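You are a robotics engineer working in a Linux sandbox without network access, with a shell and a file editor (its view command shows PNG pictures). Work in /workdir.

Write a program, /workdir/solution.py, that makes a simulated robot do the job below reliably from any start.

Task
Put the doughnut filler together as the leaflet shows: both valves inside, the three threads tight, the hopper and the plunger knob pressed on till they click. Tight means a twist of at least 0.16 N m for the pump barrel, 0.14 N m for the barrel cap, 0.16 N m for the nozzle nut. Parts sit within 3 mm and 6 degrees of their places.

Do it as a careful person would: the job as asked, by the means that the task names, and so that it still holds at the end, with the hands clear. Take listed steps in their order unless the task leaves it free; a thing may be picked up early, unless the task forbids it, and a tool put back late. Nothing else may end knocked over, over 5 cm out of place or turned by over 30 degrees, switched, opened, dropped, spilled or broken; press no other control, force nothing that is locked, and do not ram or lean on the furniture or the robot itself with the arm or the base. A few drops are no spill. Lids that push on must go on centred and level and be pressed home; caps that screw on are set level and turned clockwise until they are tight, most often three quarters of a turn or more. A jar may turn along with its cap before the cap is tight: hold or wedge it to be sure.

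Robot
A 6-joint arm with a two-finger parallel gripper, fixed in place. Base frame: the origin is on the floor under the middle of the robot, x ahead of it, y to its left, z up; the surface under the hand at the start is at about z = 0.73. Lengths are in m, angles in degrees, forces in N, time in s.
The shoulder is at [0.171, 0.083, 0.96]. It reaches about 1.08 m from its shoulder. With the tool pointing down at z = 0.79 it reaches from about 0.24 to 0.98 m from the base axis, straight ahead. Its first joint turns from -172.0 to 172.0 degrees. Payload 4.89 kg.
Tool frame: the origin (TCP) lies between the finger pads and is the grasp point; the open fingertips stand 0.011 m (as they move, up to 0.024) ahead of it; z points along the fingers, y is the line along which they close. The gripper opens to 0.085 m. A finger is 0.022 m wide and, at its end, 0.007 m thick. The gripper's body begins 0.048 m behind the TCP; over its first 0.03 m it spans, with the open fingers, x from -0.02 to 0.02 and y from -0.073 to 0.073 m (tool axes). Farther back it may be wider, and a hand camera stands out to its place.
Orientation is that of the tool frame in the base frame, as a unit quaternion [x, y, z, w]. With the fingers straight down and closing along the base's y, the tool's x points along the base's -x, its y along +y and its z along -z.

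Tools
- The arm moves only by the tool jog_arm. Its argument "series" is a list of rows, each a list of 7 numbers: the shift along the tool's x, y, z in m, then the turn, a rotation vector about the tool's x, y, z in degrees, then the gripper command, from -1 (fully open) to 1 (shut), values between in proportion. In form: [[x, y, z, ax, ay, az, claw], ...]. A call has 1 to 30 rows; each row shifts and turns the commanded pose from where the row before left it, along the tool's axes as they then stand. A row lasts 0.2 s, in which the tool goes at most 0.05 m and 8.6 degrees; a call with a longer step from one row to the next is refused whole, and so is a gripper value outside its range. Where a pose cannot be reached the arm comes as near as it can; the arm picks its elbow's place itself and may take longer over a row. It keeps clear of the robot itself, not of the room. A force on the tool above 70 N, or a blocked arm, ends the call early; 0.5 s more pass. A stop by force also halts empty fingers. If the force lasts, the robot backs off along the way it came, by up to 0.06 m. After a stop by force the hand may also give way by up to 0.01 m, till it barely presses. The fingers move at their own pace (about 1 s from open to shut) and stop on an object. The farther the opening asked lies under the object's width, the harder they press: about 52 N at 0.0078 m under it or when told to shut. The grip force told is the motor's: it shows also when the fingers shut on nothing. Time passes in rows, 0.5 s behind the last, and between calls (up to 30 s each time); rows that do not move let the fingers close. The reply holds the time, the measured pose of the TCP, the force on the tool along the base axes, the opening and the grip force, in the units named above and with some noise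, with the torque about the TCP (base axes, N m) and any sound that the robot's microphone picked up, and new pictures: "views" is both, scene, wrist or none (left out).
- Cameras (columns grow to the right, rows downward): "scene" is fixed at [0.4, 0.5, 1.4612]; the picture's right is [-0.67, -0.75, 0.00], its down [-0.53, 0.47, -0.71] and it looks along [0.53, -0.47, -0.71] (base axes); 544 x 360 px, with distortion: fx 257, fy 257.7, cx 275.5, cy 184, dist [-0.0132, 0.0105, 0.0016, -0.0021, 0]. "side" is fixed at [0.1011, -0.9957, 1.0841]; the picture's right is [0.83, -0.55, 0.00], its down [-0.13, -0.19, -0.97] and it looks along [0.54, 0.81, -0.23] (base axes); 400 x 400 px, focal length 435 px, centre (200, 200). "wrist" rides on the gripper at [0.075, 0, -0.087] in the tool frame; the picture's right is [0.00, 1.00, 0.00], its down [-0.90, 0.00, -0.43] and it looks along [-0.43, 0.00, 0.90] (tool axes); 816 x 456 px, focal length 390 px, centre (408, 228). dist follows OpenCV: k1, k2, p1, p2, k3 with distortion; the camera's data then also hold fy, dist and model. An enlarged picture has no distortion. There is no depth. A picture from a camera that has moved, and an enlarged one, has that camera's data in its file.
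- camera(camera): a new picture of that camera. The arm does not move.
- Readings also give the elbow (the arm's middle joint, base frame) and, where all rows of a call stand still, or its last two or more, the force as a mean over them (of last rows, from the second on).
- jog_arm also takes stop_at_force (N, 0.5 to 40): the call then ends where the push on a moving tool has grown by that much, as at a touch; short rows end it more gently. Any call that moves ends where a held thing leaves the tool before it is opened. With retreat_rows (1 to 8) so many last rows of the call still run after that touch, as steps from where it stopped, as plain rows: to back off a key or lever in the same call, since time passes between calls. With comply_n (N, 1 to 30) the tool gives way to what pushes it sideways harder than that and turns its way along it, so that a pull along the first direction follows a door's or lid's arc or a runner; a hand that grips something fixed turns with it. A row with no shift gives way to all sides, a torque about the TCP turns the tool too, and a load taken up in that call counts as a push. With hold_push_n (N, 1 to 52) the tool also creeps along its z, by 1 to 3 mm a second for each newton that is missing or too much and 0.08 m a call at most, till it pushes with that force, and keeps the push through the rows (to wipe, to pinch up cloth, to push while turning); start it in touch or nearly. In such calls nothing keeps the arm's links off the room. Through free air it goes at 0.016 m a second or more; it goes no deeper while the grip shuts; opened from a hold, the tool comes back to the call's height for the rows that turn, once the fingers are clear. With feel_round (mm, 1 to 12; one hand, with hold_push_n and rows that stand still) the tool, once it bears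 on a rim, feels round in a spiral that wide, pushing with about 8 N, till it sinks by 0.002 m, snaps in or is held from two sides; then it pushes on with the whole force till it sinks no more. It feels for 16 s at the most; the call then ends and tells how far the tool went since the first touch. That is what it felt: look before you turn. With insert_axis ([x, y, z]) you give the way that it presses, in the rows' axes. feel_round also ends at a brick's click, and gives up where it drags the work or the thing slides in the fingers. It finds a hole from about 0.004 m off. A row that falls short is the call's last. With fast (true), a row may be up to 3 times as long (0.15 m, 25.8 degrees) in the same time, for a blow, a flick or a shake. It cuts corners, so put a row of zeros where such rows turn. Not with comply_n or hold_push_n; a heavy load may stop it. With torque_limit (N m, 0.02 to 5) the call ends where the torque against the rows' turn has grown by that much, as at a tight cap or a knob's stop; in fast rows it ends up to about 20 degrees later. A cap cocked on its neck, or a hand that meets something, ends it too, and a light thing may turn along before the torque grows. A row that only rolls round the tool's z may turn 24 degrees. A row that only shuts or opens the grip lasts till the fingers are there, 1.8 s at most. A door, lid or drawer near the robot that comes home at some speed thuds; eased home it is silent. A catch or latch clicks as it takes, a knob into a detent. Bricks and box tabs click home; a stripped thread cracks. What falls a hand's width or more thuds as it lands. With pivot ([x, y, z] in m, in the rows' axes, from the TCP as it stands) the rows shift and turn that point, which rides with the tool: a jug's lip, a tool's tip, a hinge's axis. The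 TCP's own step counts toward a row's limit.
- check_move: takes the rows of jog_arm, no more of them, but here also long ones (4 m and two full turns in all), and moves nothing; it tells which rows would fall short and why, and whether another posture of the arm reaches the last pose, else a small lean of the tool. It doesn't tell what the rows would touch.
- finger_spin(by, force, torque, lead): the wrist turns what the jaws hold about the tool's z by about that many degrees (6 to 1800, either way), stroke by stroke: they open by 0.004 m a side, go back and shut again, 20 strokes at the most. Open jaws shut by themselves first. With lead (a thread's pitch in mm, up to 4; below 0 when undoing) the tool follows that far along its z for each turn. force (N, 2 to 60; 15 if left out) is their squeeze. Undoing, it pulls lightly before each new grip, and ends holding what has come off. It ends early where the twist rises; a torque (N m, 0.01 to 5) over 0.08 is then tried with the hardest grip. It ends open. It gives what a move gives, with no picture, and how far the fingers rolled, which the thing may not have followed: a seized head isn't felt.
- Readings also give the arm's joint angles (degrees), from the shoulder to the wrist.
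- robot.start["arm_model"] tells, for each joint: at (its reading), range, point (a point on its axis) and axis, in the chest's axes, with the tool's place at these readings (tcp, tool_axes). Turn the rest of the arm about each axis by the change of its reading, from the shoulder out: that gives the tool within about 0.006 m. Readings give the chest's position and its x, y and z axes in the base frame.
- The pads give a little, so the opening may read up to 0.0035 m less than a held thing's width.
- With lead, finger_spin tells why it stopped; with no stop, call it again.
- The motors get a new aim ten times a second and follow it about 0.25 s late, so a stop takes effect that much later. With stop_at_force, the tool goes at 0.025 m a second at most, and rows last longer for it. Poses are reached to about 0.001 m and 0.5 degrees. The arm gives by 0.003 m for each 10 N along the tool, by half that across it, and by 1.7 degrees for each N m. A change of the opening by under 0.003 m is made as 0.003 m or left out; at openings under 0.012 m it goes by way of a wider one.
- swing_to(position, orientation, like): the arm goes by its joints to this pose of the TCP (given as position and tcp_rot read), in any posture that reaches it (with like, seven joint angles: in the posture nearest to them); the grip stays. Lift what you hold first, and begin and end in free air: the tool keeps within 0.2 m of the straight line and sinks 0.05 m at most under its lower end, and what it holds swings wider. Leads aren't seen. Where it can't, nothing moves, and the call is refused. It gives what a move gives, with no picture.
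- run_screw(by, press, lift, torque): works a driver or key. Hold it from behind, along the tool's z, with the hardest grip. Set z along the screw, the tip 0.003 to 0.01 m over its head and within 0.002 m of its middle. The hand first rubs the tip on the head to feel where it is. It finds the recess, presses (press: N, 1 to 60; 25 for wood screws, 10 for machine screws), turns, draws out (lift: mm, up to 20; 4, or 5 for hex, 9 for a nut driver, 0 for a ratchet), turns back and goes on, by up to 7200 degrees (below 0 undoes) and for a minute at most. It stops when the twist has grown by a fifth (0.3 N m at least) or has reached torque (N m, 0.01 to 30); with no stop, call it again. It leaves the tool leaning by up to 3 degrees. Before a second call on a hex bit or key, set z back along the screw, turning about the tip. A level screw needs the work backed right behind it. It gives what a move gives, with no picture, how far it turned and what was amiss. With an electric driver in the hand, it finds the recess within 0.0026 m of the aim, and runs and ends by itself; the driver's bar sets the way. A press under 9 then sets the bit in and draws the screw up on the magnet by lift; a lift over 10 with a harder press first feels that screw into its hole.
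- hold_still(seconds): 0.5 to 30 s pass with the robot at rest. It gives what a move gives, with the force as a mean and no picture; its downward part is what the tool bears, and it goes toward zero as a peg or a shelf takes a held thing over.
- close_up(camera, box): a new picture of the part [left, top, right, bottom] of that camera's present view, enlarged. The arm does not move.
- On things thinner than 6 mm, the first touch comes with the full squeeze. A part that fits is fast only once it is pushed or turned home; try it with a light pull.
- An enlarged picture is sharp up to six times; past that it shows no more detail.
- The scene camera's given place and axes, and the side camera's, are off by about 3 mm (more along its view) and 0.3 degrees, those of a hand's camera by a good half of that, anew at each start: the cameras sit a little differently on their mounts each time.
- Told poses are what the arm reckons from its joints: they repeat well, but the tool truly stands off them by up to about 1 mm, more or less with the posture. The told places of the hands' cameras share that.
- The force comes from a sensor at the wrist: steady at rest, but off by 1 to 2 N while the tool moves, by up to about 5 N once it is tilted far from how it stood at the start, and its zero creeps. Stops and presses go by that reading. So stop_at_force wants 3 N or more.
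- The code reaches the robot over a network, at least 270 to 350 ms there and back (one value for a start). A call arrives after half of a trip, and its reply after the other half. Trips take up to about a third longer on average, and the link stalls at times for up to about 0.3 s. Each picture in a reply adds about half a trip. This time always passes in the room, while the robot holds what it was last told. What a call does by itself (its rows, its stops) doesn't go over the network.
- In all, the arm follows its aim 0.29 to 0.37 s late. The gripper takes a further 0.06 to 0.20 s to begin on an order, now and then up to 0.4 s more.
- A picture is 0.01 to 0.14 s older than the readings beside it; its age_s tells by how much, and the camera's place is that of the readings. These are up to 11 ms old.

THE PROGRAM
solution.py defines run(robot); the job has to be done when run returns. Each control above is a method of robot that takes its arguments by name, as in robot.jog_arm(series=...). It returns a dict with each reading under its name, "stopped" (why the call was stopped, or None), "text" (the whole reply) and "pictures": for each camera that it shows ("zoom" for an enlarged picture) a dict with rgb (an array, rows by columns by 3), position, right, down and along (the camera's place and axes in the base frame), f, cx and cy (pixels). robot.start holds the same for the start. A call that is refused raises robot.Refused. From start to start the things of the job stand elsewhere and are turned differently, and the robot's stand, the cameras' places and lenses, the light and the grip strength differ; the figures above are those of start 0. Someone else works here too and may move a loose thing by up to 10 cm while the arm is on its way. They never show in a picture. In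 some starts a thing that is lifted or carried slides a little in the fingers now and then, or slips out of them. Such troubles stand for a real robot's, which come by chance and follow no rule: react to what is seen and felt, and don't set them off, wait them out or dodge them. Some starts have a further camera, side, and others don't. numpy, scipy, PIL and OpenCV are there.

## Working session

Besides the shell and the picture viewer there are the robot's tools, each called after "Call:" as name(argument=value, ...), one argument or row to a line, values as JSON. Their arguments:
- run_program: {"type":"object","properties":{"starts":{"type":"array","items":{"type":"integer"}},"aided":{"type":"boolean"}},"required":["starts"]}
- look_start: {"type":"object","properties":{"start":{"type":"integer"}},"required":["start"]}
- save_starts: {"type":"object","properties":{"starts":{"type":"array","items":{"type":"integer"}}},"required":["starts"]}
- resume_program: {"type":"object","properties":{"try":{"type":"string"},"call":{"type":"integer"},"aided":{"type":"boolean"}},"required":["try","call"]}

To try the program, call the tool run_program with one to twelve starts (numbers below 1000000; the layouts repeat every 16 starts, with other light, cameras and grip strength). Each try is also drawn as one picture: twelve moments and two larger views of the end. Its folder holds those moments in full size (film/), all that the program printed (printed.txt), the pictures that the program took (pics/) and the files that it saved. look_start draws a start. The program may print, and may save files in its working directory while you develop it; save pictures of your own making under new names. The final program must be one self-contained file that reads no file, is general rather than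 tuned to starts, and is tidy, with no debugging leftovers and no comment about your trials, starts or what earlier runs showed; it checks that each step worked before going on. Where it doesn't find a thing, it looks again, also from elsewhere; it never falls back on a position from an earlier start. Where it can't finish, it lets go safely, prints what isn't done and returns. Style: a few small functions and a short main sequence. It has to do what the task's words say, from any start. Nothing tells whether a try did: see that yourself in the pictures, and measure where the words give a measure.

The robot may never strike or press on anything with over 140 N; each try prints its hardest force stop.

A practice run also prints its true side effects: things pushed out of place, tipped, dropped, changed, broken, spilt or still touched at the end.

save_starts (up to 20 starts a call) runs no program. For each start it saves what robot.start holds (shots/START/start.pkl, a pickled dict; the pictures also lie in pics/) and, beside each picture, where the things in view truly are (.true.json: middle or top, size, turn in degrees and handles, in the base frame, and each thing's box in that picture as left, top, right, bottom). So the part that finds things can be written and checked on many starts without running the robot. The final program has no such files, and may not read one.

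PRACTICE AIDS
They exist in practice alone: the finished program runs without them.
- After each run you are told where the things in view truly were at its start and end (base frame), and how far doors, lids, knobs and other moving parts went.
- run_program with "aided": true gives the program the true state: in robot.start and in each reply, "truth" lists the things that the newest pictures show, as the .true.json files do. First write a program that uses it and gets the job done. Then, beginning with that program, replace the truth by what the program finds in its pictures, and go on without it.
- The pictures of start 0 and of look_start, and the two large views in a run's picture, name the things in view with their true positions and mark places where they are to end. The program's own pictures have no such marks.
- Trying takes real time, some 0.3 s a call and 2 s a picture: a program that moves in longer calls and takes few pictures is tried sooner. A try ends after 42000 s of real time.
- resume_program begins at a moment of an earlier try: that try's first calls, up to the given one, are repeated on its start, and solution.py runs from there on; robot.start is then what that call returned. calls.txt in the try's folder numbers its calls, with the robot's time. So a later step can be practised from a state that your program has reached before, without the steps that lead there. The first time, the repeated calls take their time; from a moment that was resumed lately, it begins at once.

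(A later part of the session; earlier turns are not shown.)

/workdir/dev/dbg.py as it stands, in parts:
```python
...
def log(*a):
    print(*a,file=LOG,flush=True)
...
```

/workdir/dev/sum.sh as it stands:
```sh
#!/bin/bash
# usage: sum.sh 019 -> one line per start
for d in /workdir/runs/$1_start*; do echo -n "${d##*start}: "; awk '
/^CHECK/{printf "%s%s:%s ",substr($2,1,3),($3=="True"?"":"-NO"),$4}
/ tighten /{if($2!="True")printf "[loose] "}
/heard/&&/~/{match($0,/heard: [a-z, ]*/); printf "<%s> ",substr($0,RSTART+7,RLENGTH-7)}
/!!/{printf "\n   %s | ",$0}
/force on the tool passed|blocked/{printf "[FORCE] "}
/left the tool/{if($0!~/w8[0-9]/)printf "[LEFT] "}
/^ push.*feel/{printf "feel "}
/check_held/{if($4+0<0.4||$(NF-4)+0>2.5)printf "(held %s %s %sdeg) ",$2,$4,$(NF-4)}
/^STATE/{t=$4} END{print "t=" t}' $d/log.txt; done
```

Call:
run_program(
  starts=[144,145,146,147,148,149,150,151],
)

```text
start 144: the program ran to its end; ended at 1936 s after 1044 calls; force stops 0; side effects: none; picture: runs/036_start144/film.png
truly, at the start (base frame, m): filler base middle [0.576, -0.226, 0.76], turned -24.0 degrees; valve middle [0.779, 0.03, 0.748], turned 116.0 degrees; valve middle [0.687, -0.08, 0.748], turned 26.0 degrees; piston middle [0.734, -0.401, 0.791], turned -105.0 degrees; return spring middle [0.634, -0.546, 0.745], turned -73.0 degrees; filling nozzle middle [0.531, -0.548, 0.772], turned -78.0 degrees; hopper lid middle [0.434, 0.149, 0.747], turned -16.0 degrees; pump barrel middle [0.371, -0.397, 0.749], turned -177.0 degrees; barrel cap middle [0.768, -0.271, 0.738], turned 102.0 degrees; plunger knob middle [0.532, -0.378, 0.744], turned 149.0 degrees; nozzle nut middle [0.812, -0.461, 0.738], turned -2.0 degrees; hopper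 middle [0.666, 0.129, 0.776], turned 142.0 degrees; order ticket middle [0.598, -0.618, 0.769], turned -90.0 degrees
truly, at the end (base frame, m): filler base middle [0.576, -0.226, 0.76], turned -24.0 degrees; valve middle [0.653, -0.261, 0.789], turned 86.0 degrees; valve middle [0.507, -0.195, 0.789], turned 6.0 degrees; piston middle [0.587, -0.231, 0.837], turned -103.0 degrees; return spring middle [0.588, -0.231, 0.866], turned -24.0 degrees; filling nozzle middle [0.652, -0.261, 0.827], turned -56.0 degrees; hopper lid middle [0.507, -0.195, 0.921], turned -56.0 degrees; pump barrel middle [0.587, -0.231, 0.808], turned -156.0 degrees; barrel cap middle [0.587, -0.231, 0.843], turned 164.0 degrees; plunger knob middle [0.587, -0.231, 0.898], turned 159.0 degrees; nozzle nut middle [0.652, -0.261, 0.784], turned 173.0 degrees; hopper middle [0.506, -0.195, 0.846], turned 26.0 degrees; draining board middle [0.648, 0.04, 0.739], turned -90.0 degrees; piston holder middle [0.734, -0.401, 0.741], turned -105.0 degrees; leaflet middle [0.917, -0.168, 0.863], turned -91.0 degrees

start 145: the program ran to its end; ended at 2035 s after 1102 calls; force stops 0; side effects: none; picture: runs/036_start145/film.png
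truly, at the start (base frame, m): filler base middle [0.589, -0.117, 0.76], turned -6.0 degrees; valve middle [0.558, -0.23, 0.748], turned -6.0 degrees; valve middle [0.62, 0.262, 0.748], turned 168.0 degrees; piston middle [0.598, -0.506, 0.791], turned -80.0 degrees; return spring middle [0.382, -0.195, 0.745], turned 36.0 degrees; filling nozzle middle [0.479, -0.391, 0.772], turned 97.0 degrees; hopper lid middle [0.395, 0.131, 0.747], turned -122.0 degrees; pump barrel middle [0.491, -0.275, 0.749], turned -53.0 degrees; barrel cap middle [0.569, -0.368, 0.738], turned 145.0 degrees; plunger knob middle [0.627, -0.587, 0.744], turned -139.0 degrees; nozzle nut middle [0.501, -0.48, 0.738], turned -124.0 degrees; hopper middle [0.678, 0.148, 0.776], turned -160.0 degrees; draining board middle [0.617, 0.056, 0.739], turned -86.0 degrees; leaflet middle [0.855, -0.236, 0.863], turned -85.0 degrees; piston holder middle [0.598, -0.506, 0.741], turned -80.0 degrees
truly, at the end (base frame, m): filler base middle [0.589, -0.117, 0.76], turned -6.0 degrees; valve middle [0.514, -0.109, 0.789], turned 3.0 degrees; valve middle [0.673, -0.126, 0.789], turned -172.0 degrees; piston middle [0.601, -0.117, 0.837], turned -61.0 degrees; return spring middle [0.6, -0.117, 0.866], turned 55.0 degrees; filling nozzle middle [0.673, -0.125, 0.827], turned 137.0 degrees; hopper lid middle [0.513, -0.108, 0.921], turned -72.0 degrees; pump barrel middle [0.601, -0.118, 0.808], turned -147.0 degrees; barrel cap middle [0.601, -0.118, 0.843], turned -126.0 degrees; plunger knob middle [0.601, -0.117, 0.898], turned -149.0 degrees; nozzle nut middle [0.673, -0.126, 0.784], turned 15.0 degrees; hopper middle [0.513, -0.109, 0.846], turned 50.0 degrees; draining board middle [0.617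, 0.056, 0.739], turned -86.0 degrees; leaflet middle [0.855, -0.236, 0.863], turned -85.0 degrees

start 146: the program ran to its end; ended at 1988 s after 1029 calls; force stops 0; side effects: none; picture: runs/036_start146/film.png
truly, at the start (base frame, m): filler base middle [0.579, -0.228, 0.76], turned -90.0 degrees; valve middle [0.392, 0.01, 0.748], turned 29.0 degrees; valve middle [0.349, -0.272, 0.748], turned -141.0 degrees; piston middle [0.604, -0.472, 0.791], turned -114.0 degrees; return spring middle [0.536, -0.427, 0.745], turned -17.0 degrees; filling nozzle middle [0.624, -0.548, 0.772], turned 135.0 degrees; hopper lid middle [0.417, 0.131, 0.747], turned -74.0 degrees; pump barrel middle [0.712, -0.604, 0.749], turned 18.0 degrees; barrel cap middle [0.452, -0.468, 0.738], turned 174.0 degrees; plunger knob middle [0.681, -0.344, 0.744], turned -8.0 degrees; nozzle nut middle [0.408, -0.337, 0.738], turned 144.0 degrees; hopper middle [0.648, -0.005, 0.802], turned -86.0 degrees; draining board middle [0.604, -0.021, 0.739], turned -86.0 degrees
truly, at the end (base frame, m): filler base middle [0.579, -0.228, 0.76], turned -90.0 degrees; valve middle [0.579, -0.152, 0.789], turned 119.0 degrees; valve middle [0.579, -0.313, 0.789], turned -121.0 degrees; piston middle [0.578, -0.24, 0.837], turned -107.0 degrees; return spring middle [0.578, -0.24, 0.866], turned -1.0 degrees; filling nozzle middle [0.578, -0.312, 0.827], turned 144.0 degrees; hopper lid middle [0.579, -0.152, 0.921], turned -105.0 degrees; pump barrel middle [0.579, -0.24, 0.808], turned -144.0 degrees; barrel cap middle [0.579, -0.24, 0.843], turned -90.0 degrees; plunger knob middle [0.578, -0.24, 0.898], turned 22.0 degrees; nozzle nut middle [0.579, -0.312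, 0.784], turned -130.0 degrees; hopper middle [0.579, -0.152, 0.846], turned -110.0 degrees; draining board middle [0.604, -0.019, 0.739], turned -85.0 degrees; leaflet middle [0.855, -0.301, 0.863], turned -93.0 degrees; piston holder middle [0.604, -0.472, 0.741], turned -114.0 degrees

start 147: the program ran to its end; ended at 2132 s after 1168 calls; force stops 0; side effects: none; picture: runs/036_start147/film.png
truly, at the start (base frame, m): filler base middle [0.571, -0.112, 0.76], turned -87.0 degrees; valve middle [0.53, 0.404, 0.748], turned 141.0 degrees; valve middle [0.459, -0.108, 0.748], turned 112.0 degrees; piston middle [0.641, -0.298, 0.791], turned -107.0 degrees; return spring middle [0.535, -0.311, 0.745], turned 46.0 degrees; filling nozzle middle [0.783, -0.35, 0.772], turned -167.0 degrees; hopper lid middle [0.666, 0.305, 0.747], turned -106.0 degrees; pump barrel middle [0.508, -0.421, 0.749], turned 149.0 degrees; barrel cap middle [0.387, -0.039, 0.738], turned 39.0 degrees; plunger knob middle [0.687, -0.017, 0.744], turned 180.0 degrees; nozzle nut middle [0.408, -0.213, 0.738], turned -92.0 degrees; hopper middle [0.636, 0.155, 0.802], turned -82.0 degrees; piston holder middle [0.641, -0.298, 0.741], turned -107.0 degrees; leaflet middle [0.855, -0.073, 0.863], turned -88.0 degrees
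truly, at the end (base frame, m): filler base middle [0.57, -0.112, 0.76], turned -87.0 degrees; valve middle [0.576, -0.196, 0.789], turned 85.0 degrees; valve middle [0.566, -0.036, 0.789], turned 132.0 degrees; piston middle [0.571, -0.123, 0.837], turned -98.0 degrees; return spring middle [0.572, -0.124, 0.866], turned 67.0 degrees; filling nozzle middle [0.575, -0.196, 0.827], turned -158.0 degrees; hopper lid middle [0.566, -0.036, 0.921], turned -144.0 degrees; pump barrel middle [0.571, -0.124, 0.808], turned 92.0 degrees; barrel cap middle [0.571, -0.124, 0.843], turned -154.0 degrees; plunger knob middle [0.571, -0.123, 0.898], turned 159.0 degrees; nozzle nut middle [0.575, -0.196, 0.784], turned -6.0 degrees; hopper middle [0.566, -0.036, 0.846], turned -121.0 degrees; draining board middle [0.593, 0.136, 0.739], turned -82.0 degrees; leaflet middle [0.855, -0.073, 0.863], turned -88.0 degrees; piston holder middle [0.641, -0.298, 0.741], turned -107.0 degrees
valve: the valve is not where it was
lid: stopped in row 3: the held thing left the tool; the commanded pose is now the measured one

start 148: the program ran to its end; ended at 1997 s after 1084 calls; force stops 0; side effects: none; picture: runs/036_start148/film.png
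truly, at the start (base frame, m): filler base middle [0.706, 0.179, 0.76], turned 1.0 degrees; valve middle [0.562, 0.496, 0.748], turned 148.0 degrees; valve middle [0.513, 0.227, 0.748], turned -25.0 degrees; piston middle [0.756, 0.011, 0.791], turned -104.0 degrees; return spring middle [0.767, -0.148, 0.745], turned 63.0 degrees; filling nozzle middle [0.79, -0.088, 0.772], turned 175.0 degrees; hopper lid middle [0.454, 0.526, 0.747], turned 29.0 degrees; pump barrel middle [0.447, -0.058, 0.749], turned 100.0 degrees; barrel cap middle [0.586, 0.052, 0.738], turned 161.0 degrees; plunger knob middle [0.828, 0.059, 0.744], turned -172.0 degrees; nozzle nut middle [0.663, 0.02, 0.738], turned 91.0 degrees; hopper middle [0.79, 0.513, 0.775], turned 166.0 degrees; draining board middle [0.725, 0.402, 0.739], turned -76.0 degrees
truly, at the end (base frame, m): filler base middle [0.706, 0.179, 0.76], turned 2.0 degrees; valve middle [0.63, 0.176, 0.789], turned 118.0 degrees; valve middle [0.79, 0.182, 0.789], turned -35.0 degrees; piston middle [0.718, 0.18, 0.837], turned -93.0 degrees; return spring middle [0.717, 0.179, 0.866], turned 105.0 degrees; filling nozzle middle [0.79, 0.182, 0.827], turned -167.0 degrees; hopper lid middle [0.63, 0.177, 0.921], turned -11.0 degrees; pump barrel middle [0.718, 0.179, 0.808], turned -134.0 degrees; barrel cap middle [0.718, 0.179, 0.843], turned -119.0 degrees; plunger knob middle [0.718, 0.18, 0.898], turned -161.0 degrees; nozzle nut middle [0.79, 0.181, 0.784], turned -100.0 degrees; hopper middle [0.63, 0.177, 0.846], turned 88.0 degrees; draining board middle [0.725, 0.402, 0.739], turned -76.0 degrees; piston holder middle [0.756, 0.011, 0.741], turned -104.0 degrees; leaflet middle [0.967, 0.215, 0.863], turned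 -90.0 degrees

start 149: the program ran to its end; ended at 2090 s after 1147 calls; force stops 0; side effects: none; picture: runs/036_start149/film.png
truly, at the start (base frame, m): filler base middle [0.578, -0.185, 0.76], turned -90.0 degrees; valve middle [0.401, -0.106, 0.748], turned 109.0 degrees; valve middle [0.762, 0.11, 0.748], turned -167.0 degrees; piston middle [0.636, -0.451, 0.791], turned -69.0 degrees; return spring middle [0.544, -0.369, 0.745], turned 165.0 degrees; filling nozzle middle [0.721, -0.44, 0.772], turned -171.0 degrees; hopper lid middle [0.73, 0.29, 0.747], turned -71.0 degrees; pump barrel middle [0.453, -0.191, 0.749], turned 135.0 degrees; barrel cap middle [0.479, -0.419, 0.738], turned -150.0 degrees; plunger knob middle [0.56, -0.474, 0.744], turned 102.0 degrees; nozzle nut middle [0.663, -0.354, 0.738], turned -61.0 degrees; hopper middle [0.704, -0.169, 0.77], turned -2.0 degrees; piston holder middle [0.636, -0.451, 0.741], turned -69.0 degrees; order ticket middle [0.548, -0.618, 0.769], turned -90.0 degrees; ticket holder middle [0.548, -0.618, 0.742], turned -90.0 degrees; leaflet middle [0.867, -0.185, 0.863], turned -90.0 degrees
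truly, at the end (base frame, m): filler base middle [0.578, -0.185, 0.76], turned -90.0 degrees; valve middle [0.579, -0.269, 0.789], turned 29.0 degrees; valve middle [0.579, -0.109, 0.789], turned 164.0 degrees; piston middle [0.578, -0.197, 0.837], turned -53.0 degrees; return spring middle [0.578, -0.197, 0.866], turned -174.0 degrees; filling nozzle middle [0.579, -0.269, 0.827], turned -170.0 degrees; hopper lid middle [0.578, -0.109, 0.921], turned -111.0 degrees; pump barrel middle [0.578, -0.197, 0.808], turned 177.0 degrees; barrel cap middle [0.578, -0.197, 0.843], turned -54.0 degrees; plunger knob middle [0.578, -0.197, 0.898], turned 132.0 degrees; nozzle nut middle [0.579, -0.269, 0.784], turned -34.0 degrees; hopper middle [0.578, -0.109, 0.846], turned 69.0 degrees; draining board middle [0.598, 0.04, 0.739], turned -90.0 degrees; leaflet middle [0.867, -0.185, 0.863], turned -90.0 degrees

start 150: the program ran to its end; ended at 2022 s after 1115 calls; force stops 0; side effects: none; picture: runs/036_start150/film.png
truly, at the start (base frame, m): filler base middle [0.735, 0.112, 0.76], turned 78.0 degrees; valve middle [0.571, 0.14, 0.748], turned 47.0 degrees; valve middle [0.615, 0.189, 0.748], turned -71.0 degrees; piston middle [0.926, -0.032, 0.791], turned -123.0 degrees; return spring middle [0.887, 0.073, 0.745], turned 60.0 degrees; filling nozzle middle [0.752, -0.125, 0.772], turned 139.0 degrees; hopper lid middle [0.676, 0.561, 0.747], turned 145.0 degrees; pump barrel middle [0.578, 0.022, 0.749], turned -8.0 degrees; barrel cap middle [0.879, -0.15, 0.738], turned -116.0 degrees; plunger knob middle [0.542, 0.238, 0.744], turned -51.0 degrees; nozzle nut middle [0.63, -0.106, 0.738], turned 19.0 degrees; hopper middle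 [0.882, 0.573, 0.77], turned -78.0 degrees; order ticket middle [0.698, -0.268, 0.769], turned -90.0 degrees; ticket holder middle [0.698, -0.268, 0.742], turned -90.0 degrees; sealed chocolate doughnut middle [0.671, -0.381, 0.77], turned -90.0 degrees; sealed pineapple doughnut middle [0.728, -0.381, 0.77], turned -90.0 degrees
truly, at the end (base frame, m): filler base middle [0.735, 0.112, 0.76], turned 78.0 degrees; valve middle [0.719, 0.037, 0.789], turned 38.0 degrees; valve middle [0.752, 0.194, 0.789], turned -81.0 degrees; piston middle [0.737, 0.124, 0.837], turned -114.0 degrees; return spring middle [0.737, 0.125, 0.866], turned 60.0 degrees; filling nozzle middle [0.753, 0.195, 0.827], turned 157.0 degrees; hopper lid middle [0.718, 0.038, 0.921], turned 105.0 degrees; pump barrel middle [0.737, 0.124, 0.808], turned -145.0 degrees; barrel cap middle [0.737, 0.124, 0.843], turned -27.0 degrees; plunger knob middle [0.737, 0.124, 0.898], turned -61.0 degrees; nozzle nut middle [0.752, 0.194, 0.784], turned 129.0 degrees; hopper middle [0.719, 0.038, 0.846], turned 79.0 degrees; piston holder middle [0.926, -0.032, 0.741], turned -123.0 degrees; leaflet middle [1.021, 0.246, 0.863], turned -91.0 degrees; order ticket middle [0.698, -0.268, 0.769], turned -90.0 degrees; ticket holder middle [0.698, -0.268, 0.742], turned -90.0 degrees

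start 151: the program ran to its end; ended at 2329 s after 1159 calls; force stops 0; side effects: none; picture: runs/036_start151/film.png
truly, at the start (base frame, m): filler base middle [0.579, 0.139, 0.76], turned 93.0 degrees; valve middle [0.683, 0.126, 0.748], turned 96.0 degrees; valve middle [0.65, 0.587, 0.748], turned -20.0 degrees; piston middle [0.71, -0.039, 0.791], turned -98.0 degrees; return spring middle [0.329, 0.013, 0.745], turned -136.0 degrees; filling nozzle middle [0.704, 0.258, 0.772], turned -166.0 degrees; hopper lid middle [0.415, 0.648, 0.747], turned 7.0 degrees; pump barrel middle [0.415, 0.089, 0.749], turned 30.0 degrees; barrel cap middle [0.383, 0.33, 0.738], turned 28.0 degrees; plunger knob middle [0.615, -0.119, 0.744], turned -79.0 degrees; nozzle nut middle [0.535, -0.083, 0.738], turned -6.0 degrees; hopper middle [0.672, 0.38, 0.802], turned -101.0 degrees; order ticket middle [0.548, -0.218, 0.769], turned -90.0 degrees; sealed chocolate doughnut middle [0.521, -0.331, 0.77], turned -90.0 degrees; sealed pineapple doughnut middle [0.578, -0.331, 0.77], turned -90.0 degrees; ticket holder middle [0.548, -0.218, 0.742], turned -90.0 degrees
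truly, at the end (base frame, m): filler base middle [0.579, 0.139, 0.76], turned 93.0 degrees; valve middle [0.582, 0.063, 0.789], turned -101.0 degrees; valve middle [0.575, 0.224, 0.789], turned -49.0 degrees; piston middle [0.578, 0.152, 0.837], turned -80.0 degrees; return spring middle [0.579, 0.152, 0.866], turned -7.0 degrees; filling nozzle middle [0.574, 0.224, 0.827], turned -125.0 degrees; hopper lid middle [0.582, 0.063, 0.921], turned -54.0 degrees; pump barrel middle [0.578, 0.151, 0.808], turned -132.0 degrees; barrel cap middle [0.578, 0.151, 0.843], turned 70.0 degrees; plunger knob middle [0.578, 0.152, 0.898], turned -50.0 degrees; nozzle nut middle [0.574, 0.223, 0.784], turned 113.0 degrees; hopper middle [0.583, 0.063, 0.846], turned -129.0 degrees; piston holder middle [0.71, -0.039, 0.741], turned -98.0 degrees; leaflet middle [0.866, 0.184, 0.863], turned -92.0 degrees; order ticket middle [0.548, -0.218, 0.769], turned -90.0 degrees; draining board middle [0.626, 0.377, 0.739], turned -100.0 degrees
valve: the fingers missed the valve
```

```bash
cd /workdir; dev/sum.sh 036 | cut -c1-300; cat > dev/tq.sh <<'EOF'
#!/bin/bash
# last twist readings before each 'tighten'
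for d in /workdir/runs/$1_start*; do echo -n "${d##*start}: "; awk '/^    turn/{if($2>5)tot+=$2; else n++; l=$NF} /^ tighten/{printf "%s(%d deg,%d small) ",$2,tot,n; tot=0;n=0} END{print ""}' $d/log.txt; done
EOF
chmod +x dev/tq.sh; dev/tq.sh 036; grep -v "^   fit\|~" runs/036_start151/log.txt | grep -B14 -A1 " tighten" | cut -c1-120 | head -60
```

```text
144: val:-0.5 val:-0.1 noz:0.2 feel nut:0.2 bar:-0.9 pis:0.8 feel cap:-0.4 spr:-1.3 <snap> kno:-0.0 <snap> hop:-0.2 lid:0.4 t=1935.1
145: val:1.5 val:1.0 noz:-0.3 nut:1.6 bar:0.8 pis:0.9 cap:0.9 spr:-0.6 <snap> kno:0.9 <snap> hop:0.2 lid:0.3 t=2034.3
146: val:1.6 val:2.5 noz:0.3 nut:1.0 bar:0.2 pis:0.1 cap:0.9 spr:-1.3 <snap> kno:0.5 <snap> hop:-0.1 lid:0.2 t=1986.9
147: 
     !! grasp the valve is not where it was | val-NO:-41.0 val:-0.6 val:0.5 noz:-0.8 feel nut:0.5 bar:-0.6 pis:0.4 feel cap:-0.1 spr:-2.3 <snap> kno:-0.0 <snap> hop:-0.2 [LEFT] 
     !! insert stopped in row 3: the held thing left the tool; the commanded pose is now the measured one | [LEFT] lid-NO:-138.0 <pop > feel <snap> lid:-0.1 t=2131.1
148: val:0.8 val:0.8 noz:0.8 feel nut:0.9 bar:-0.1 pis:0.1 cap:0.8 spr:-0.4 <snap> kno:0.3 <snap> hop:0.1 lid:0.2 t=1996.8
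149: val:0.5 val:0.5 noz:0.7 nut:1.2 bar:-0.0 pis:0.1 cap:0.3 spr:1.3 <snap> kno:0.5 <snap> hop:-0.1 lid:0.0 t=2089.0
150: val:1.3 val:1.1 noz:0.9 nut:1.6 bar:0.3 pis:0.3 feel cap:0.9 spr:-1.9 <snap> kno:1.0 <snap> hop:0.3 lid:0.7 t=2021.3
151: 
     !! grasp the fingers missed the valve | val-NO:-41.0 val:0.8 val:0.8 noz:0.5 nut:1.2 bar:-0.2 pis:0.2 cap:0.2 spr:-1.4 <snap> kno:0.5 feel <snap> hop:0.0 (held lid 0.36 0.0deg) lid:0.4 t=2328.2
144: True(720 deg,6 small) True(720 deg,4 small) True(720 deg,12 small) 
145: True(720 deg,1 small) True(720 deg,5 small) True(720 deg,15 small) 
146: True(720 deg,2 small) True(720 deg,3 small) True(720 deg,1 small) 
147: True(720 deg,2 small) True(720 deg,3 small) True(720 deg,9 small) 
148: True(720 deg,11 small) True(720 deg,5 small) True(720 deg,11 small) 
149: True(720 deg,8 small) True(720 deg,6 small) True(720 deg,23 small) 
150: True(720 deg,3 small) True(720 deg,5 small) True(720 deg,12 small) 
151: True(720 deg,2 small) True(720 deg,4 small) True(720 deg,8 small) 
    turn 30.0 yaw 140.4 z75.7 F[-3.3, -0.5, 4.3] T[0.07, -0.21, 0.07]
    turn 30.0 yaw 110.2 z75.3 F[0.1, 2.3, 5.0] T[0.11, -0.16, 0.07]
    turn 30.0 yaw 80.1 z75.2 F[0.1, 2.3, 6.5] T[-0.0, -0.26, 0.05]
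    turn 30.0 yaw 50.2 z75.3 F[0.1, 2.6, 3.5] T[0.02, -0.23, 0.02]
    turn 30.0 yaw 140.2 z76.3 F[0.2, 1.2, 6.3] T[0.09, -0.08, 0.1]
    turn 30.0 yaw 110.1 z75.9 F[-0.7, 3.6, 5.8] T[-0.2, -0.28, 0.18]
    turn 30.0 yaw 79.9 z75.9 F[-1.1, -1.8, 6.4] T[0.16, -0.33, 0.1]
    turn 30.0 yaw 50.0 z75.8 F[-0.3, 2.7, 4.7] T[-0.05, -0.37, 0.11]
    turn 30.0 yaw 139.7 z75.2 F[0.1, -1.5, 3.6] T[0.18, -0.03, 0.06]
    turn 30.0 yaw 109.9 z75.1 F[-0.6, -0.3, 5.3] T[0.2, -0.21, 0.1]
    turn 30.0 yaw 79.9 z75.1 F[0.2, 1.3, 6.3] T[0.17, -0.19, 0.06]
    turn 30.0 yaw 61.3 z74.9 F[-0.9, -0.8, 3.8] T[0.14, -0.26, -0.22]
    turn 0.7 yaw 61.8 z75.0 F[0.9, -0.1, 7.5] T[-0.05, 0.05, 0.25]
    turn 0.7 yaw 60.8 z75.0 F[1.2, -0.2, 8.3] T[-0.02, 0.06, 0.26]
 tighten True
CHECK nut True 1.2 tilt 0.6 t1059 z122.9 F[0.5, 0.4, 0.7] w85.3/0
--
    turn 30.0 yaw 70.0 z122.5 F[0.6, -0.0, 0.6] T[0.01, 0.07, 0.02]
    turn 30.0 yaw 39.8 z122.3 F[0.6, 0.8, 2.9] T[-0.13, 0.15, 0.05]
    turn 30.0 yaw 130.0 z122.3 F[-0.5, 0.2, 2.6] T[-0.04, -0.01, 0.03]
    turn 30.0 yaw 100.1 z122.1 F[0.1, 2.5, 2.9] T[-0.12, 0.03, 0.04]
    turn 30.0 yaw 69.9 z121.9 F[-0.4, 0.2, 2.9] T[0.0, -0.0, 0.04]
    turn 30.0 yaw 39.9 z121.8 F[0.8, 3.6, 3.0] T[-0.33, 0.12, 0.03]
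    turn 30.0 yaw 130.2 z121.7 F[-0.9, 0.0, 1.8] T[-0.0, -0.02, 0.02]
    turn 30.0 yaw 100.2 z121.5 F[-1.6, -0.4, 4.8] T[0.03, -0.03, 0.01]
    turn 30.0 yaw 70.7 z121.3 F[-1.2, -0.3, 5.0] T[0.02, -0.0, 0.03]
    turn 30.0 yaw 51.5 z121.2 F[-0.3, 0.1, -0.4] T[-0.02, -0.06, -0.25]
    turn 0.7 yaw 52.1 z121.3 F[0.7, -0.7, 9.2] T[0.06, 0.2, 0.25]
    turn 0.7 yaw 51.6 z121.3 F[1.0, -0.7, 9.5] T[0.07, 0.23, 0.25]
    turn 0.7 yaw 50.5 z121.4 F[1.1, -0.3, 9.1] T[0.0, 0.25, 0.26]
    turn 0.7 yaw 50.0 z121.4 F[-2.2, -0.2, 9.5] T[0.0, -0.18, 0.26]
 tighten True
CHECK barrel True -0.2 tilt 0.1 t1496 z165.4 F[-0.3, -0.3, 0.5] w85.3/0
--
    turn 30.0 yaw 69.8 z132.4 F[-2.1, -3.1, 5.2] T[0.11, -0.03, 0.01]
    turn 30.0 yaw 39.9 z132.2 F[2.7, 0.0, 2.8] T[-0.01, 0.1, 0.04]
    turn 30.0 yaw 129.7 z131.9 F[-0.3, 0.2, 2.9] T[-0.04, 0.05, 0.04]
    turn 30.0 yaw 99.8 z131.8 F[-0.9, 0.1, 2.5] T[-0.01, -0.01, 0.03]
    turn 30.0 yaw 69.8 z131.6 F[-0.6, 0.6, 0.1] T[-0.1, -0.1, 0.04]
    turn 30.0 yaw 45.2 z131.3 F[-0.4, 0.2, 0.6] T[-0.0, -0.08, -0.25]
    turn 0.7 yaw 45.7 z131.4 F[0.5, -0.3, 9.2] T[-0.07, 0.14, 0.2]
    turn 0.7 yaw 45.1 z131.4 F[1.0, 0.6, 8.6] T[-0.32, 0.18, 0.26]
    turn 0.7 yaw 44.5 z131.4 F[1.9, 0.5, 8.9] T[-0.33, 0.35, 0.25]
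    turn 0.7 yaw 43.6 z131.4 F[1.8, 0.3, 9.2] T[-0.24, 0.42, 0.26]
    turn 0.7 yaw 43.0 z131.3 F[-1.4, 0.5, 9.3] T[-0.23, 0.16, 0.25]
    turn 0.7 yaw 42.4 z131.2 F[2.4, 0.6, 8.8] T[-0.24, 0.48, 0.25]
    turn 0.7 yaw 41.7 z131.1 F[-1.4, 0.6, 9.5] T[-0.23, 0.14, 0.26]
    turn 0.7 yaw 40.9 z131.0 F[-1.5, 0.6, 9.9] T[-0.25, 0.14, 0.26]
 tighten True
CHECK cap True 0.2 tilt 0.4 t1958 z186.5 F[0.3, 0.3, -0.1] w84.8/0
```

View /workdir/runs/036_start147/film.png

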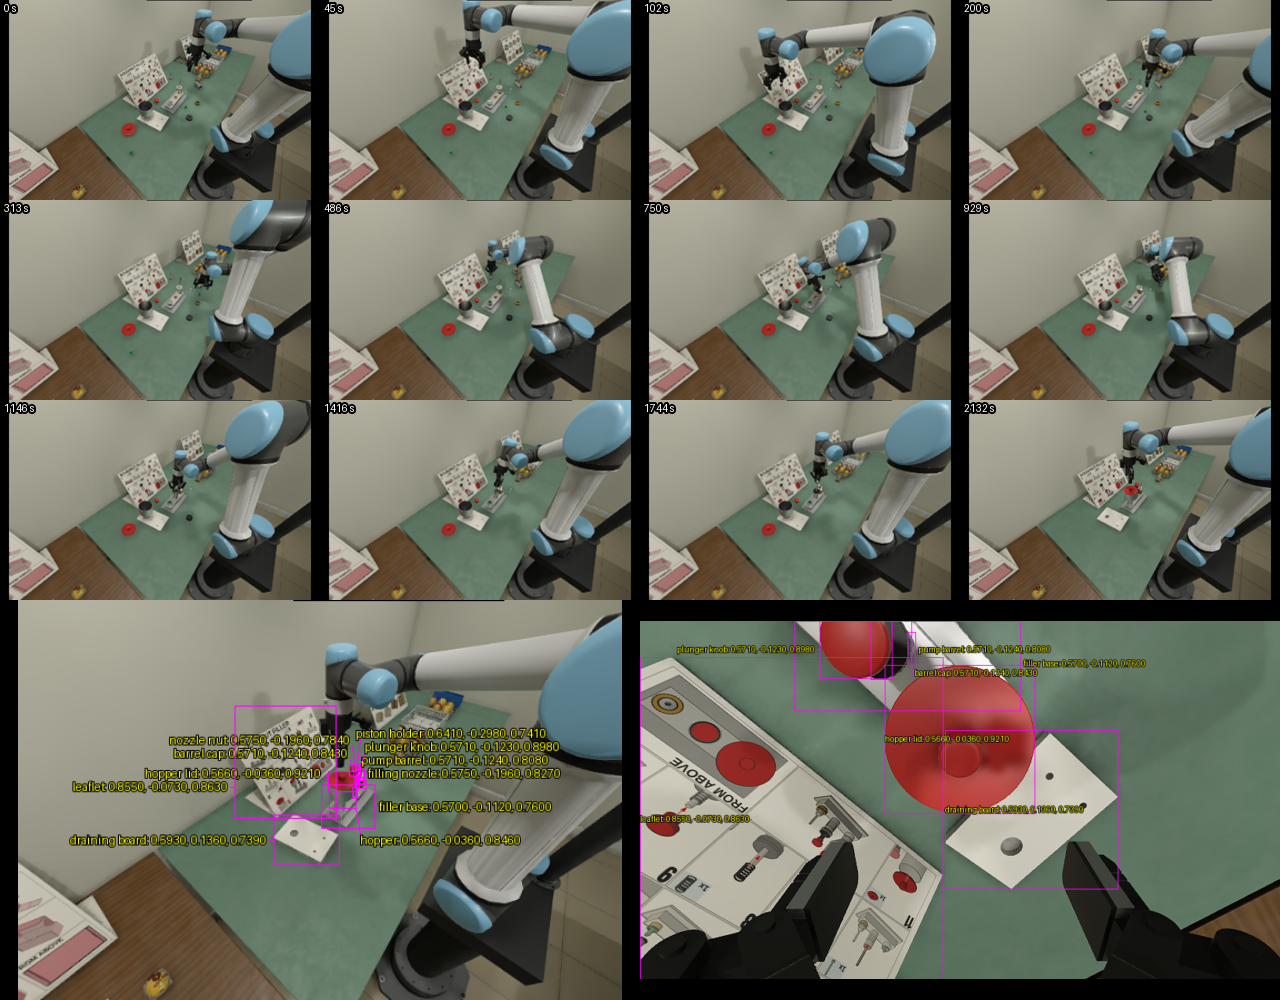

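```bash
cd /workdir; grep -n -B12 -A12 "pop" runs/036_start147/log.txt | cut -c1-230; echo; grep -v "^   fit\|~" runs/036_start149/log.txt | grep -B25 " tighten" | tail -26 | cut -c1-100; for s in 144 145 146 147 148 149 150 151; do grep "turn 0.7\| tighten" runs/036_start$s/log.txt | awk '/turn/{gsub(/\]/,"",$NF); printf "%s ",$NF} /tighten/{printf "| "} END{print ""}'; done
```

```text
316-CHECK lid False -138.0 tilt 0.1 t1994 z288.8 F[-1.5, -0.9, 1.1] w84.8/0
317-  find lid 0.58 ([665.5, 304.8, 747.0], 0.0) 4
318-   fit#105 lid confirm 0.66 at [665.7, 304.7, 747.0] moved 0.2 tilt 0.0 colour True
319-   fit#106 lid grasp 0.69 moved [-0.2, 0.1, 0.0] 0.0 tilt 0.0 z 0.0
320-   fit#107 lid grasp 0.66 moved [0.6, 0.2, 0.0] 0.0 tilt 0.0 z 0.2
321- grasp lid t2060 z45.3 F[-1.1, -1.0, 3.0] w25.6/52 inhand [-0.4, 0.3, 45.1] lean 0.0
322-   fit#108 lid check_held 0.65 moved [0.1, 0.1, 0.0] 0.0 tilt 0.1 z 29.6
323-   fit#109 lid check_held 0.69 moved [-0.1, 0.0, -0.0] 0.0 tilt 0.4 z 201.1
324-   fit#110 base insert 0.74 moved [0.8, 0.7, -0.5] 0.0 tilt 0.1 z -0.5
325-   fit#111 hopper insert 0.72 moved [-0.2, -0.0, -0.0] 0.0 tilt 0.1 z 50.2
326-    ~ t2081 z224.4 F[-1.0, -0.4, 0.8] w25.6/52 stopped in row 6: F
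327- lower gap 5.2 off [-0.3, 0.9] tilt 0.0 t2081 z224.4 F[-1.0, -0.4, 0.8] w25.6/52
328:    ~ t2088 z219.7 F[-1.3, -0.1, 0.6] w25.6/52 mf: [-1.92, -0.51, 7.77] | the tool went since the first touch: [-0.0006, -0.0014, 0.0003] | heard: pop | stopped in row 12: it sank and bears again, or is held from two sides; th
329- push 10 feel t2088 z219.7 F[-1.3, -0.1, 0.6] w25.6/52 foot 174.6 
330- push 12  t2091 z219.4 F[-2.5, -0.9, 10.7] w25.6/52 foot 174.3 mean force: [-2.26, -0.47, 10.58]
331- push 20  t2094 z219.3 F[-2.3, -0.7, 19.5] w25.6/52 foot 174.2 mean force: [-2.7, -0.38, 18.9]
332- push 28  t2097 z219.3 F[-4.8, 1.2, 27.7] w25.6/52 foot 174.2 mean force: [-3.88, 1.13, 26.82]
333-    ~ t2101 z219.0 F[-5.8, 4.6, 35.9] w25.6/52 mf: [-6.21, 4.9, 35.17] | heard: snap
334- push 36  t2101 z219.0 F[-5.8, 4.6, 35.9] w25.6/52 foot 173.9 mean force: [-6.21, 4.9, 35.17] | heard: snap
335- push 12  t2104 z219.0 F[-1.3, 2.7, 12.2] w25.6/52 foot 173.9 mean force: [-1.6, 2.72, 13.47]
336- push 20  t2107 z219.0 F[-2.8, 3.2, 19.1] w25.6/52 foot 173.9 mean force: [-2.45, 3.13, 18.81]
337-   fit#111 base check 0.61 moved [-0.7, -0.5, -0.0] 0.0 tilt 0.1 z -0.0
338-   fit#112 lid check 0.72 moved [-0.6, 0.3, -0.1] 0.1 tilt 0.2 z 174.1
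339-   fit#113 lid check 0.72 moved [-0.6, 0.3, -5.1] 0.1 tilt 0.2 z 174.1
340-CHECK lid True -0.1 tilt 0.2 t2131 z288.5 F[-0.6, -1.1, -0.1] w84.8/0

    turn 30.0 yaw 39.9 z131.0 F[2.0, 3.2, 3.3] T[-0.18, 0.0, 0.04]
    turn 30.0 yaw 16.7 z130.8 F[0.5, 0.7, 1.0] T[-0.1, -0.03, -0.22]
    turn 0.7 yaw 16.7 z131.0 F[0.5, -0.6, 8.9] T[0.05, 0.08, 0.21]
    turn 0.7 yaw 15.8 z131.1 F[0.9, -1.2, 8.8] T[-0.08, 0.29, 0.22]
    turn 0.7 yaw 15.3 z131.1 F[1.2, -0.8, 8.7] T[-0.14, 0.4, 0.24]
    turn 0.7 yaw 14.5 z131.0 F[-1.6, 0.8, 10.2] T[-0.14, 0.25, 0.26]
    turn 0.7 yaw 13.8 z130.9 F[1.0, -1.0, 9.0] T[-0.05, 0.42, 0.24]
    turn 0.7 yaw 13.2 z130.8 F[-1.3, 1.1, 9.5] T[-0.2, 0.3, 0.23]
    turn 0.7 yaw 12.3 z130.8 F[1.0, -1.1, 9.4] T[-0.04, 0.44, 0.23]
    turn 0.7 yaw 11.8 z130.7 F[-1.5, 0.6, 10.3] T[-0.1, 0.29, 0.23]
    turn 0.7 yaw 11.0 z130.6 F[-1.2, 0.2, 10.2] T[-0.1, 0.37, 0.2]
    turn 0.7 yaw 10.7 z130.6 F[-0.8, 0.1, 9.9] T[0.02, 0.53, 0.22]
    turn 0.7 yaw 9.9 z130.5 F[-1.3, 0.5, 10.1] T[-0.02, 0.43, 0.24]
    turn 0.7 yaw 9.2 z130.5 F[-1.7, 0.8, 9.5] T[-0.12, 0.24, 0.23]
    turn 0.7 yaw 8.5 z130.5 F[0.5, 2.7, 9.9] T[-0.04, 0.28, 0.25]
    turn 0.7 yaw 7.7 z130.4 F[-1.8, 0.2, 10.0] T[0.11, 0.13, 0.24]
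    turn 0.7 yaw 7.1 z130.4 F[-0.2, 3.0, 10.1] T[-0.06, 0.21, 0.22]
    turn 0.7 yaw 6.3 z130.4 F[-1.7, 0.3, 9.7] T[0.1, 0.25, 0.21]
    turn 0.7 yaw 5.7 z130.3 F[0.0, 2.7, 10.1] T[-0.03, 0.21, 0.26]
    turn 0.7 yaw 4.9 z130.3 F[0.4, 2.2, 10.2] T[0.15, 0.3, 0.28]
    turn 0.7 yaw 4.3 z130.3 F[0.5, 2.6, 9.5] T[-0.02, 0.25, 0.26]
    turn 0.7 yaw 3.6 z130.2 F[0.8, 3.3, 10.0] T[-0.05, 0.39, 0.28]
    turn 0.7 yaw 2.9 z130.1 F[1.4, 1.9, 7.3] T[0.07, 0.36, 0.21]
    turn 0.7 yaw 1.9 z129.8 F[1.2, 2.3, 6.7] T[-0.08, 0.3, 0.3]
    turn 0.7 yaw 1.3 z129.8 F[1.1, 1.9, 7.1] T[0.16, 0.32, 0.28]
 tighten True
0.24 0.24 0.24 0.26 0.22 0.28 | 0.22 0.25 0.25 0.28 | 0.21 0.23 0.24 0.25 0.28 0.26 0.26 0.26 0.26 0.22 0.26 0.27 | 
0.28 | 0.24 0.22 0.26 0.27 0.28 | 0.21 0.22 0.23 0.23 0.22 0.25 0.25 0.25 0.24 0.25 0.24 0.24 0.25 0.24 0.3 | 
0.2 0.27 | 0.25 0.26 0.26 | 0.31 | 
0.21 0.28 | 0.24 0.25 0.27 | 0.21 0.23 0.24 0.23 0.26 0.23 0.23 0.25 0.27 | 
0.21 0.18 0.18 0.2 0.22 0.22 0.21 0.26 0.28 0.26 0.24 | 0.25 0.25 0.25 0.26 0.26 | 0.22 0.24 0.23 0.24 0.25 0.25 0.25 0.25 0.25 0.25 0.27 | 
0.2 0.25 0.24 0.24 0.24 0.23 0.23 0.29 | 0.21 0.22 0.22 0.24 0.24 0.25 | 0.21 0.22 0.24 0.26 0.24 0.23 0.23 0.23 0.2 0.22 0.24 0.23 0.25 0.24 0.22 0.21 0.26 0.28 0.26 0.28 0.21 0.3 0.28 | 
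0.22 0.24 0.25 | 0.24 0.24 0.25 0.25 0.26 | 0.22 0.23 0.24 0.25 0.24 0.25 0.25 0.25 0.24 0.23 0.25 0.28 | 
0.25 0.26 | 0.25 0.25 0.26 0.26 | 0.2 0.26 0.25 0.26 0.25 0.25 0.26 0.26 | 
```

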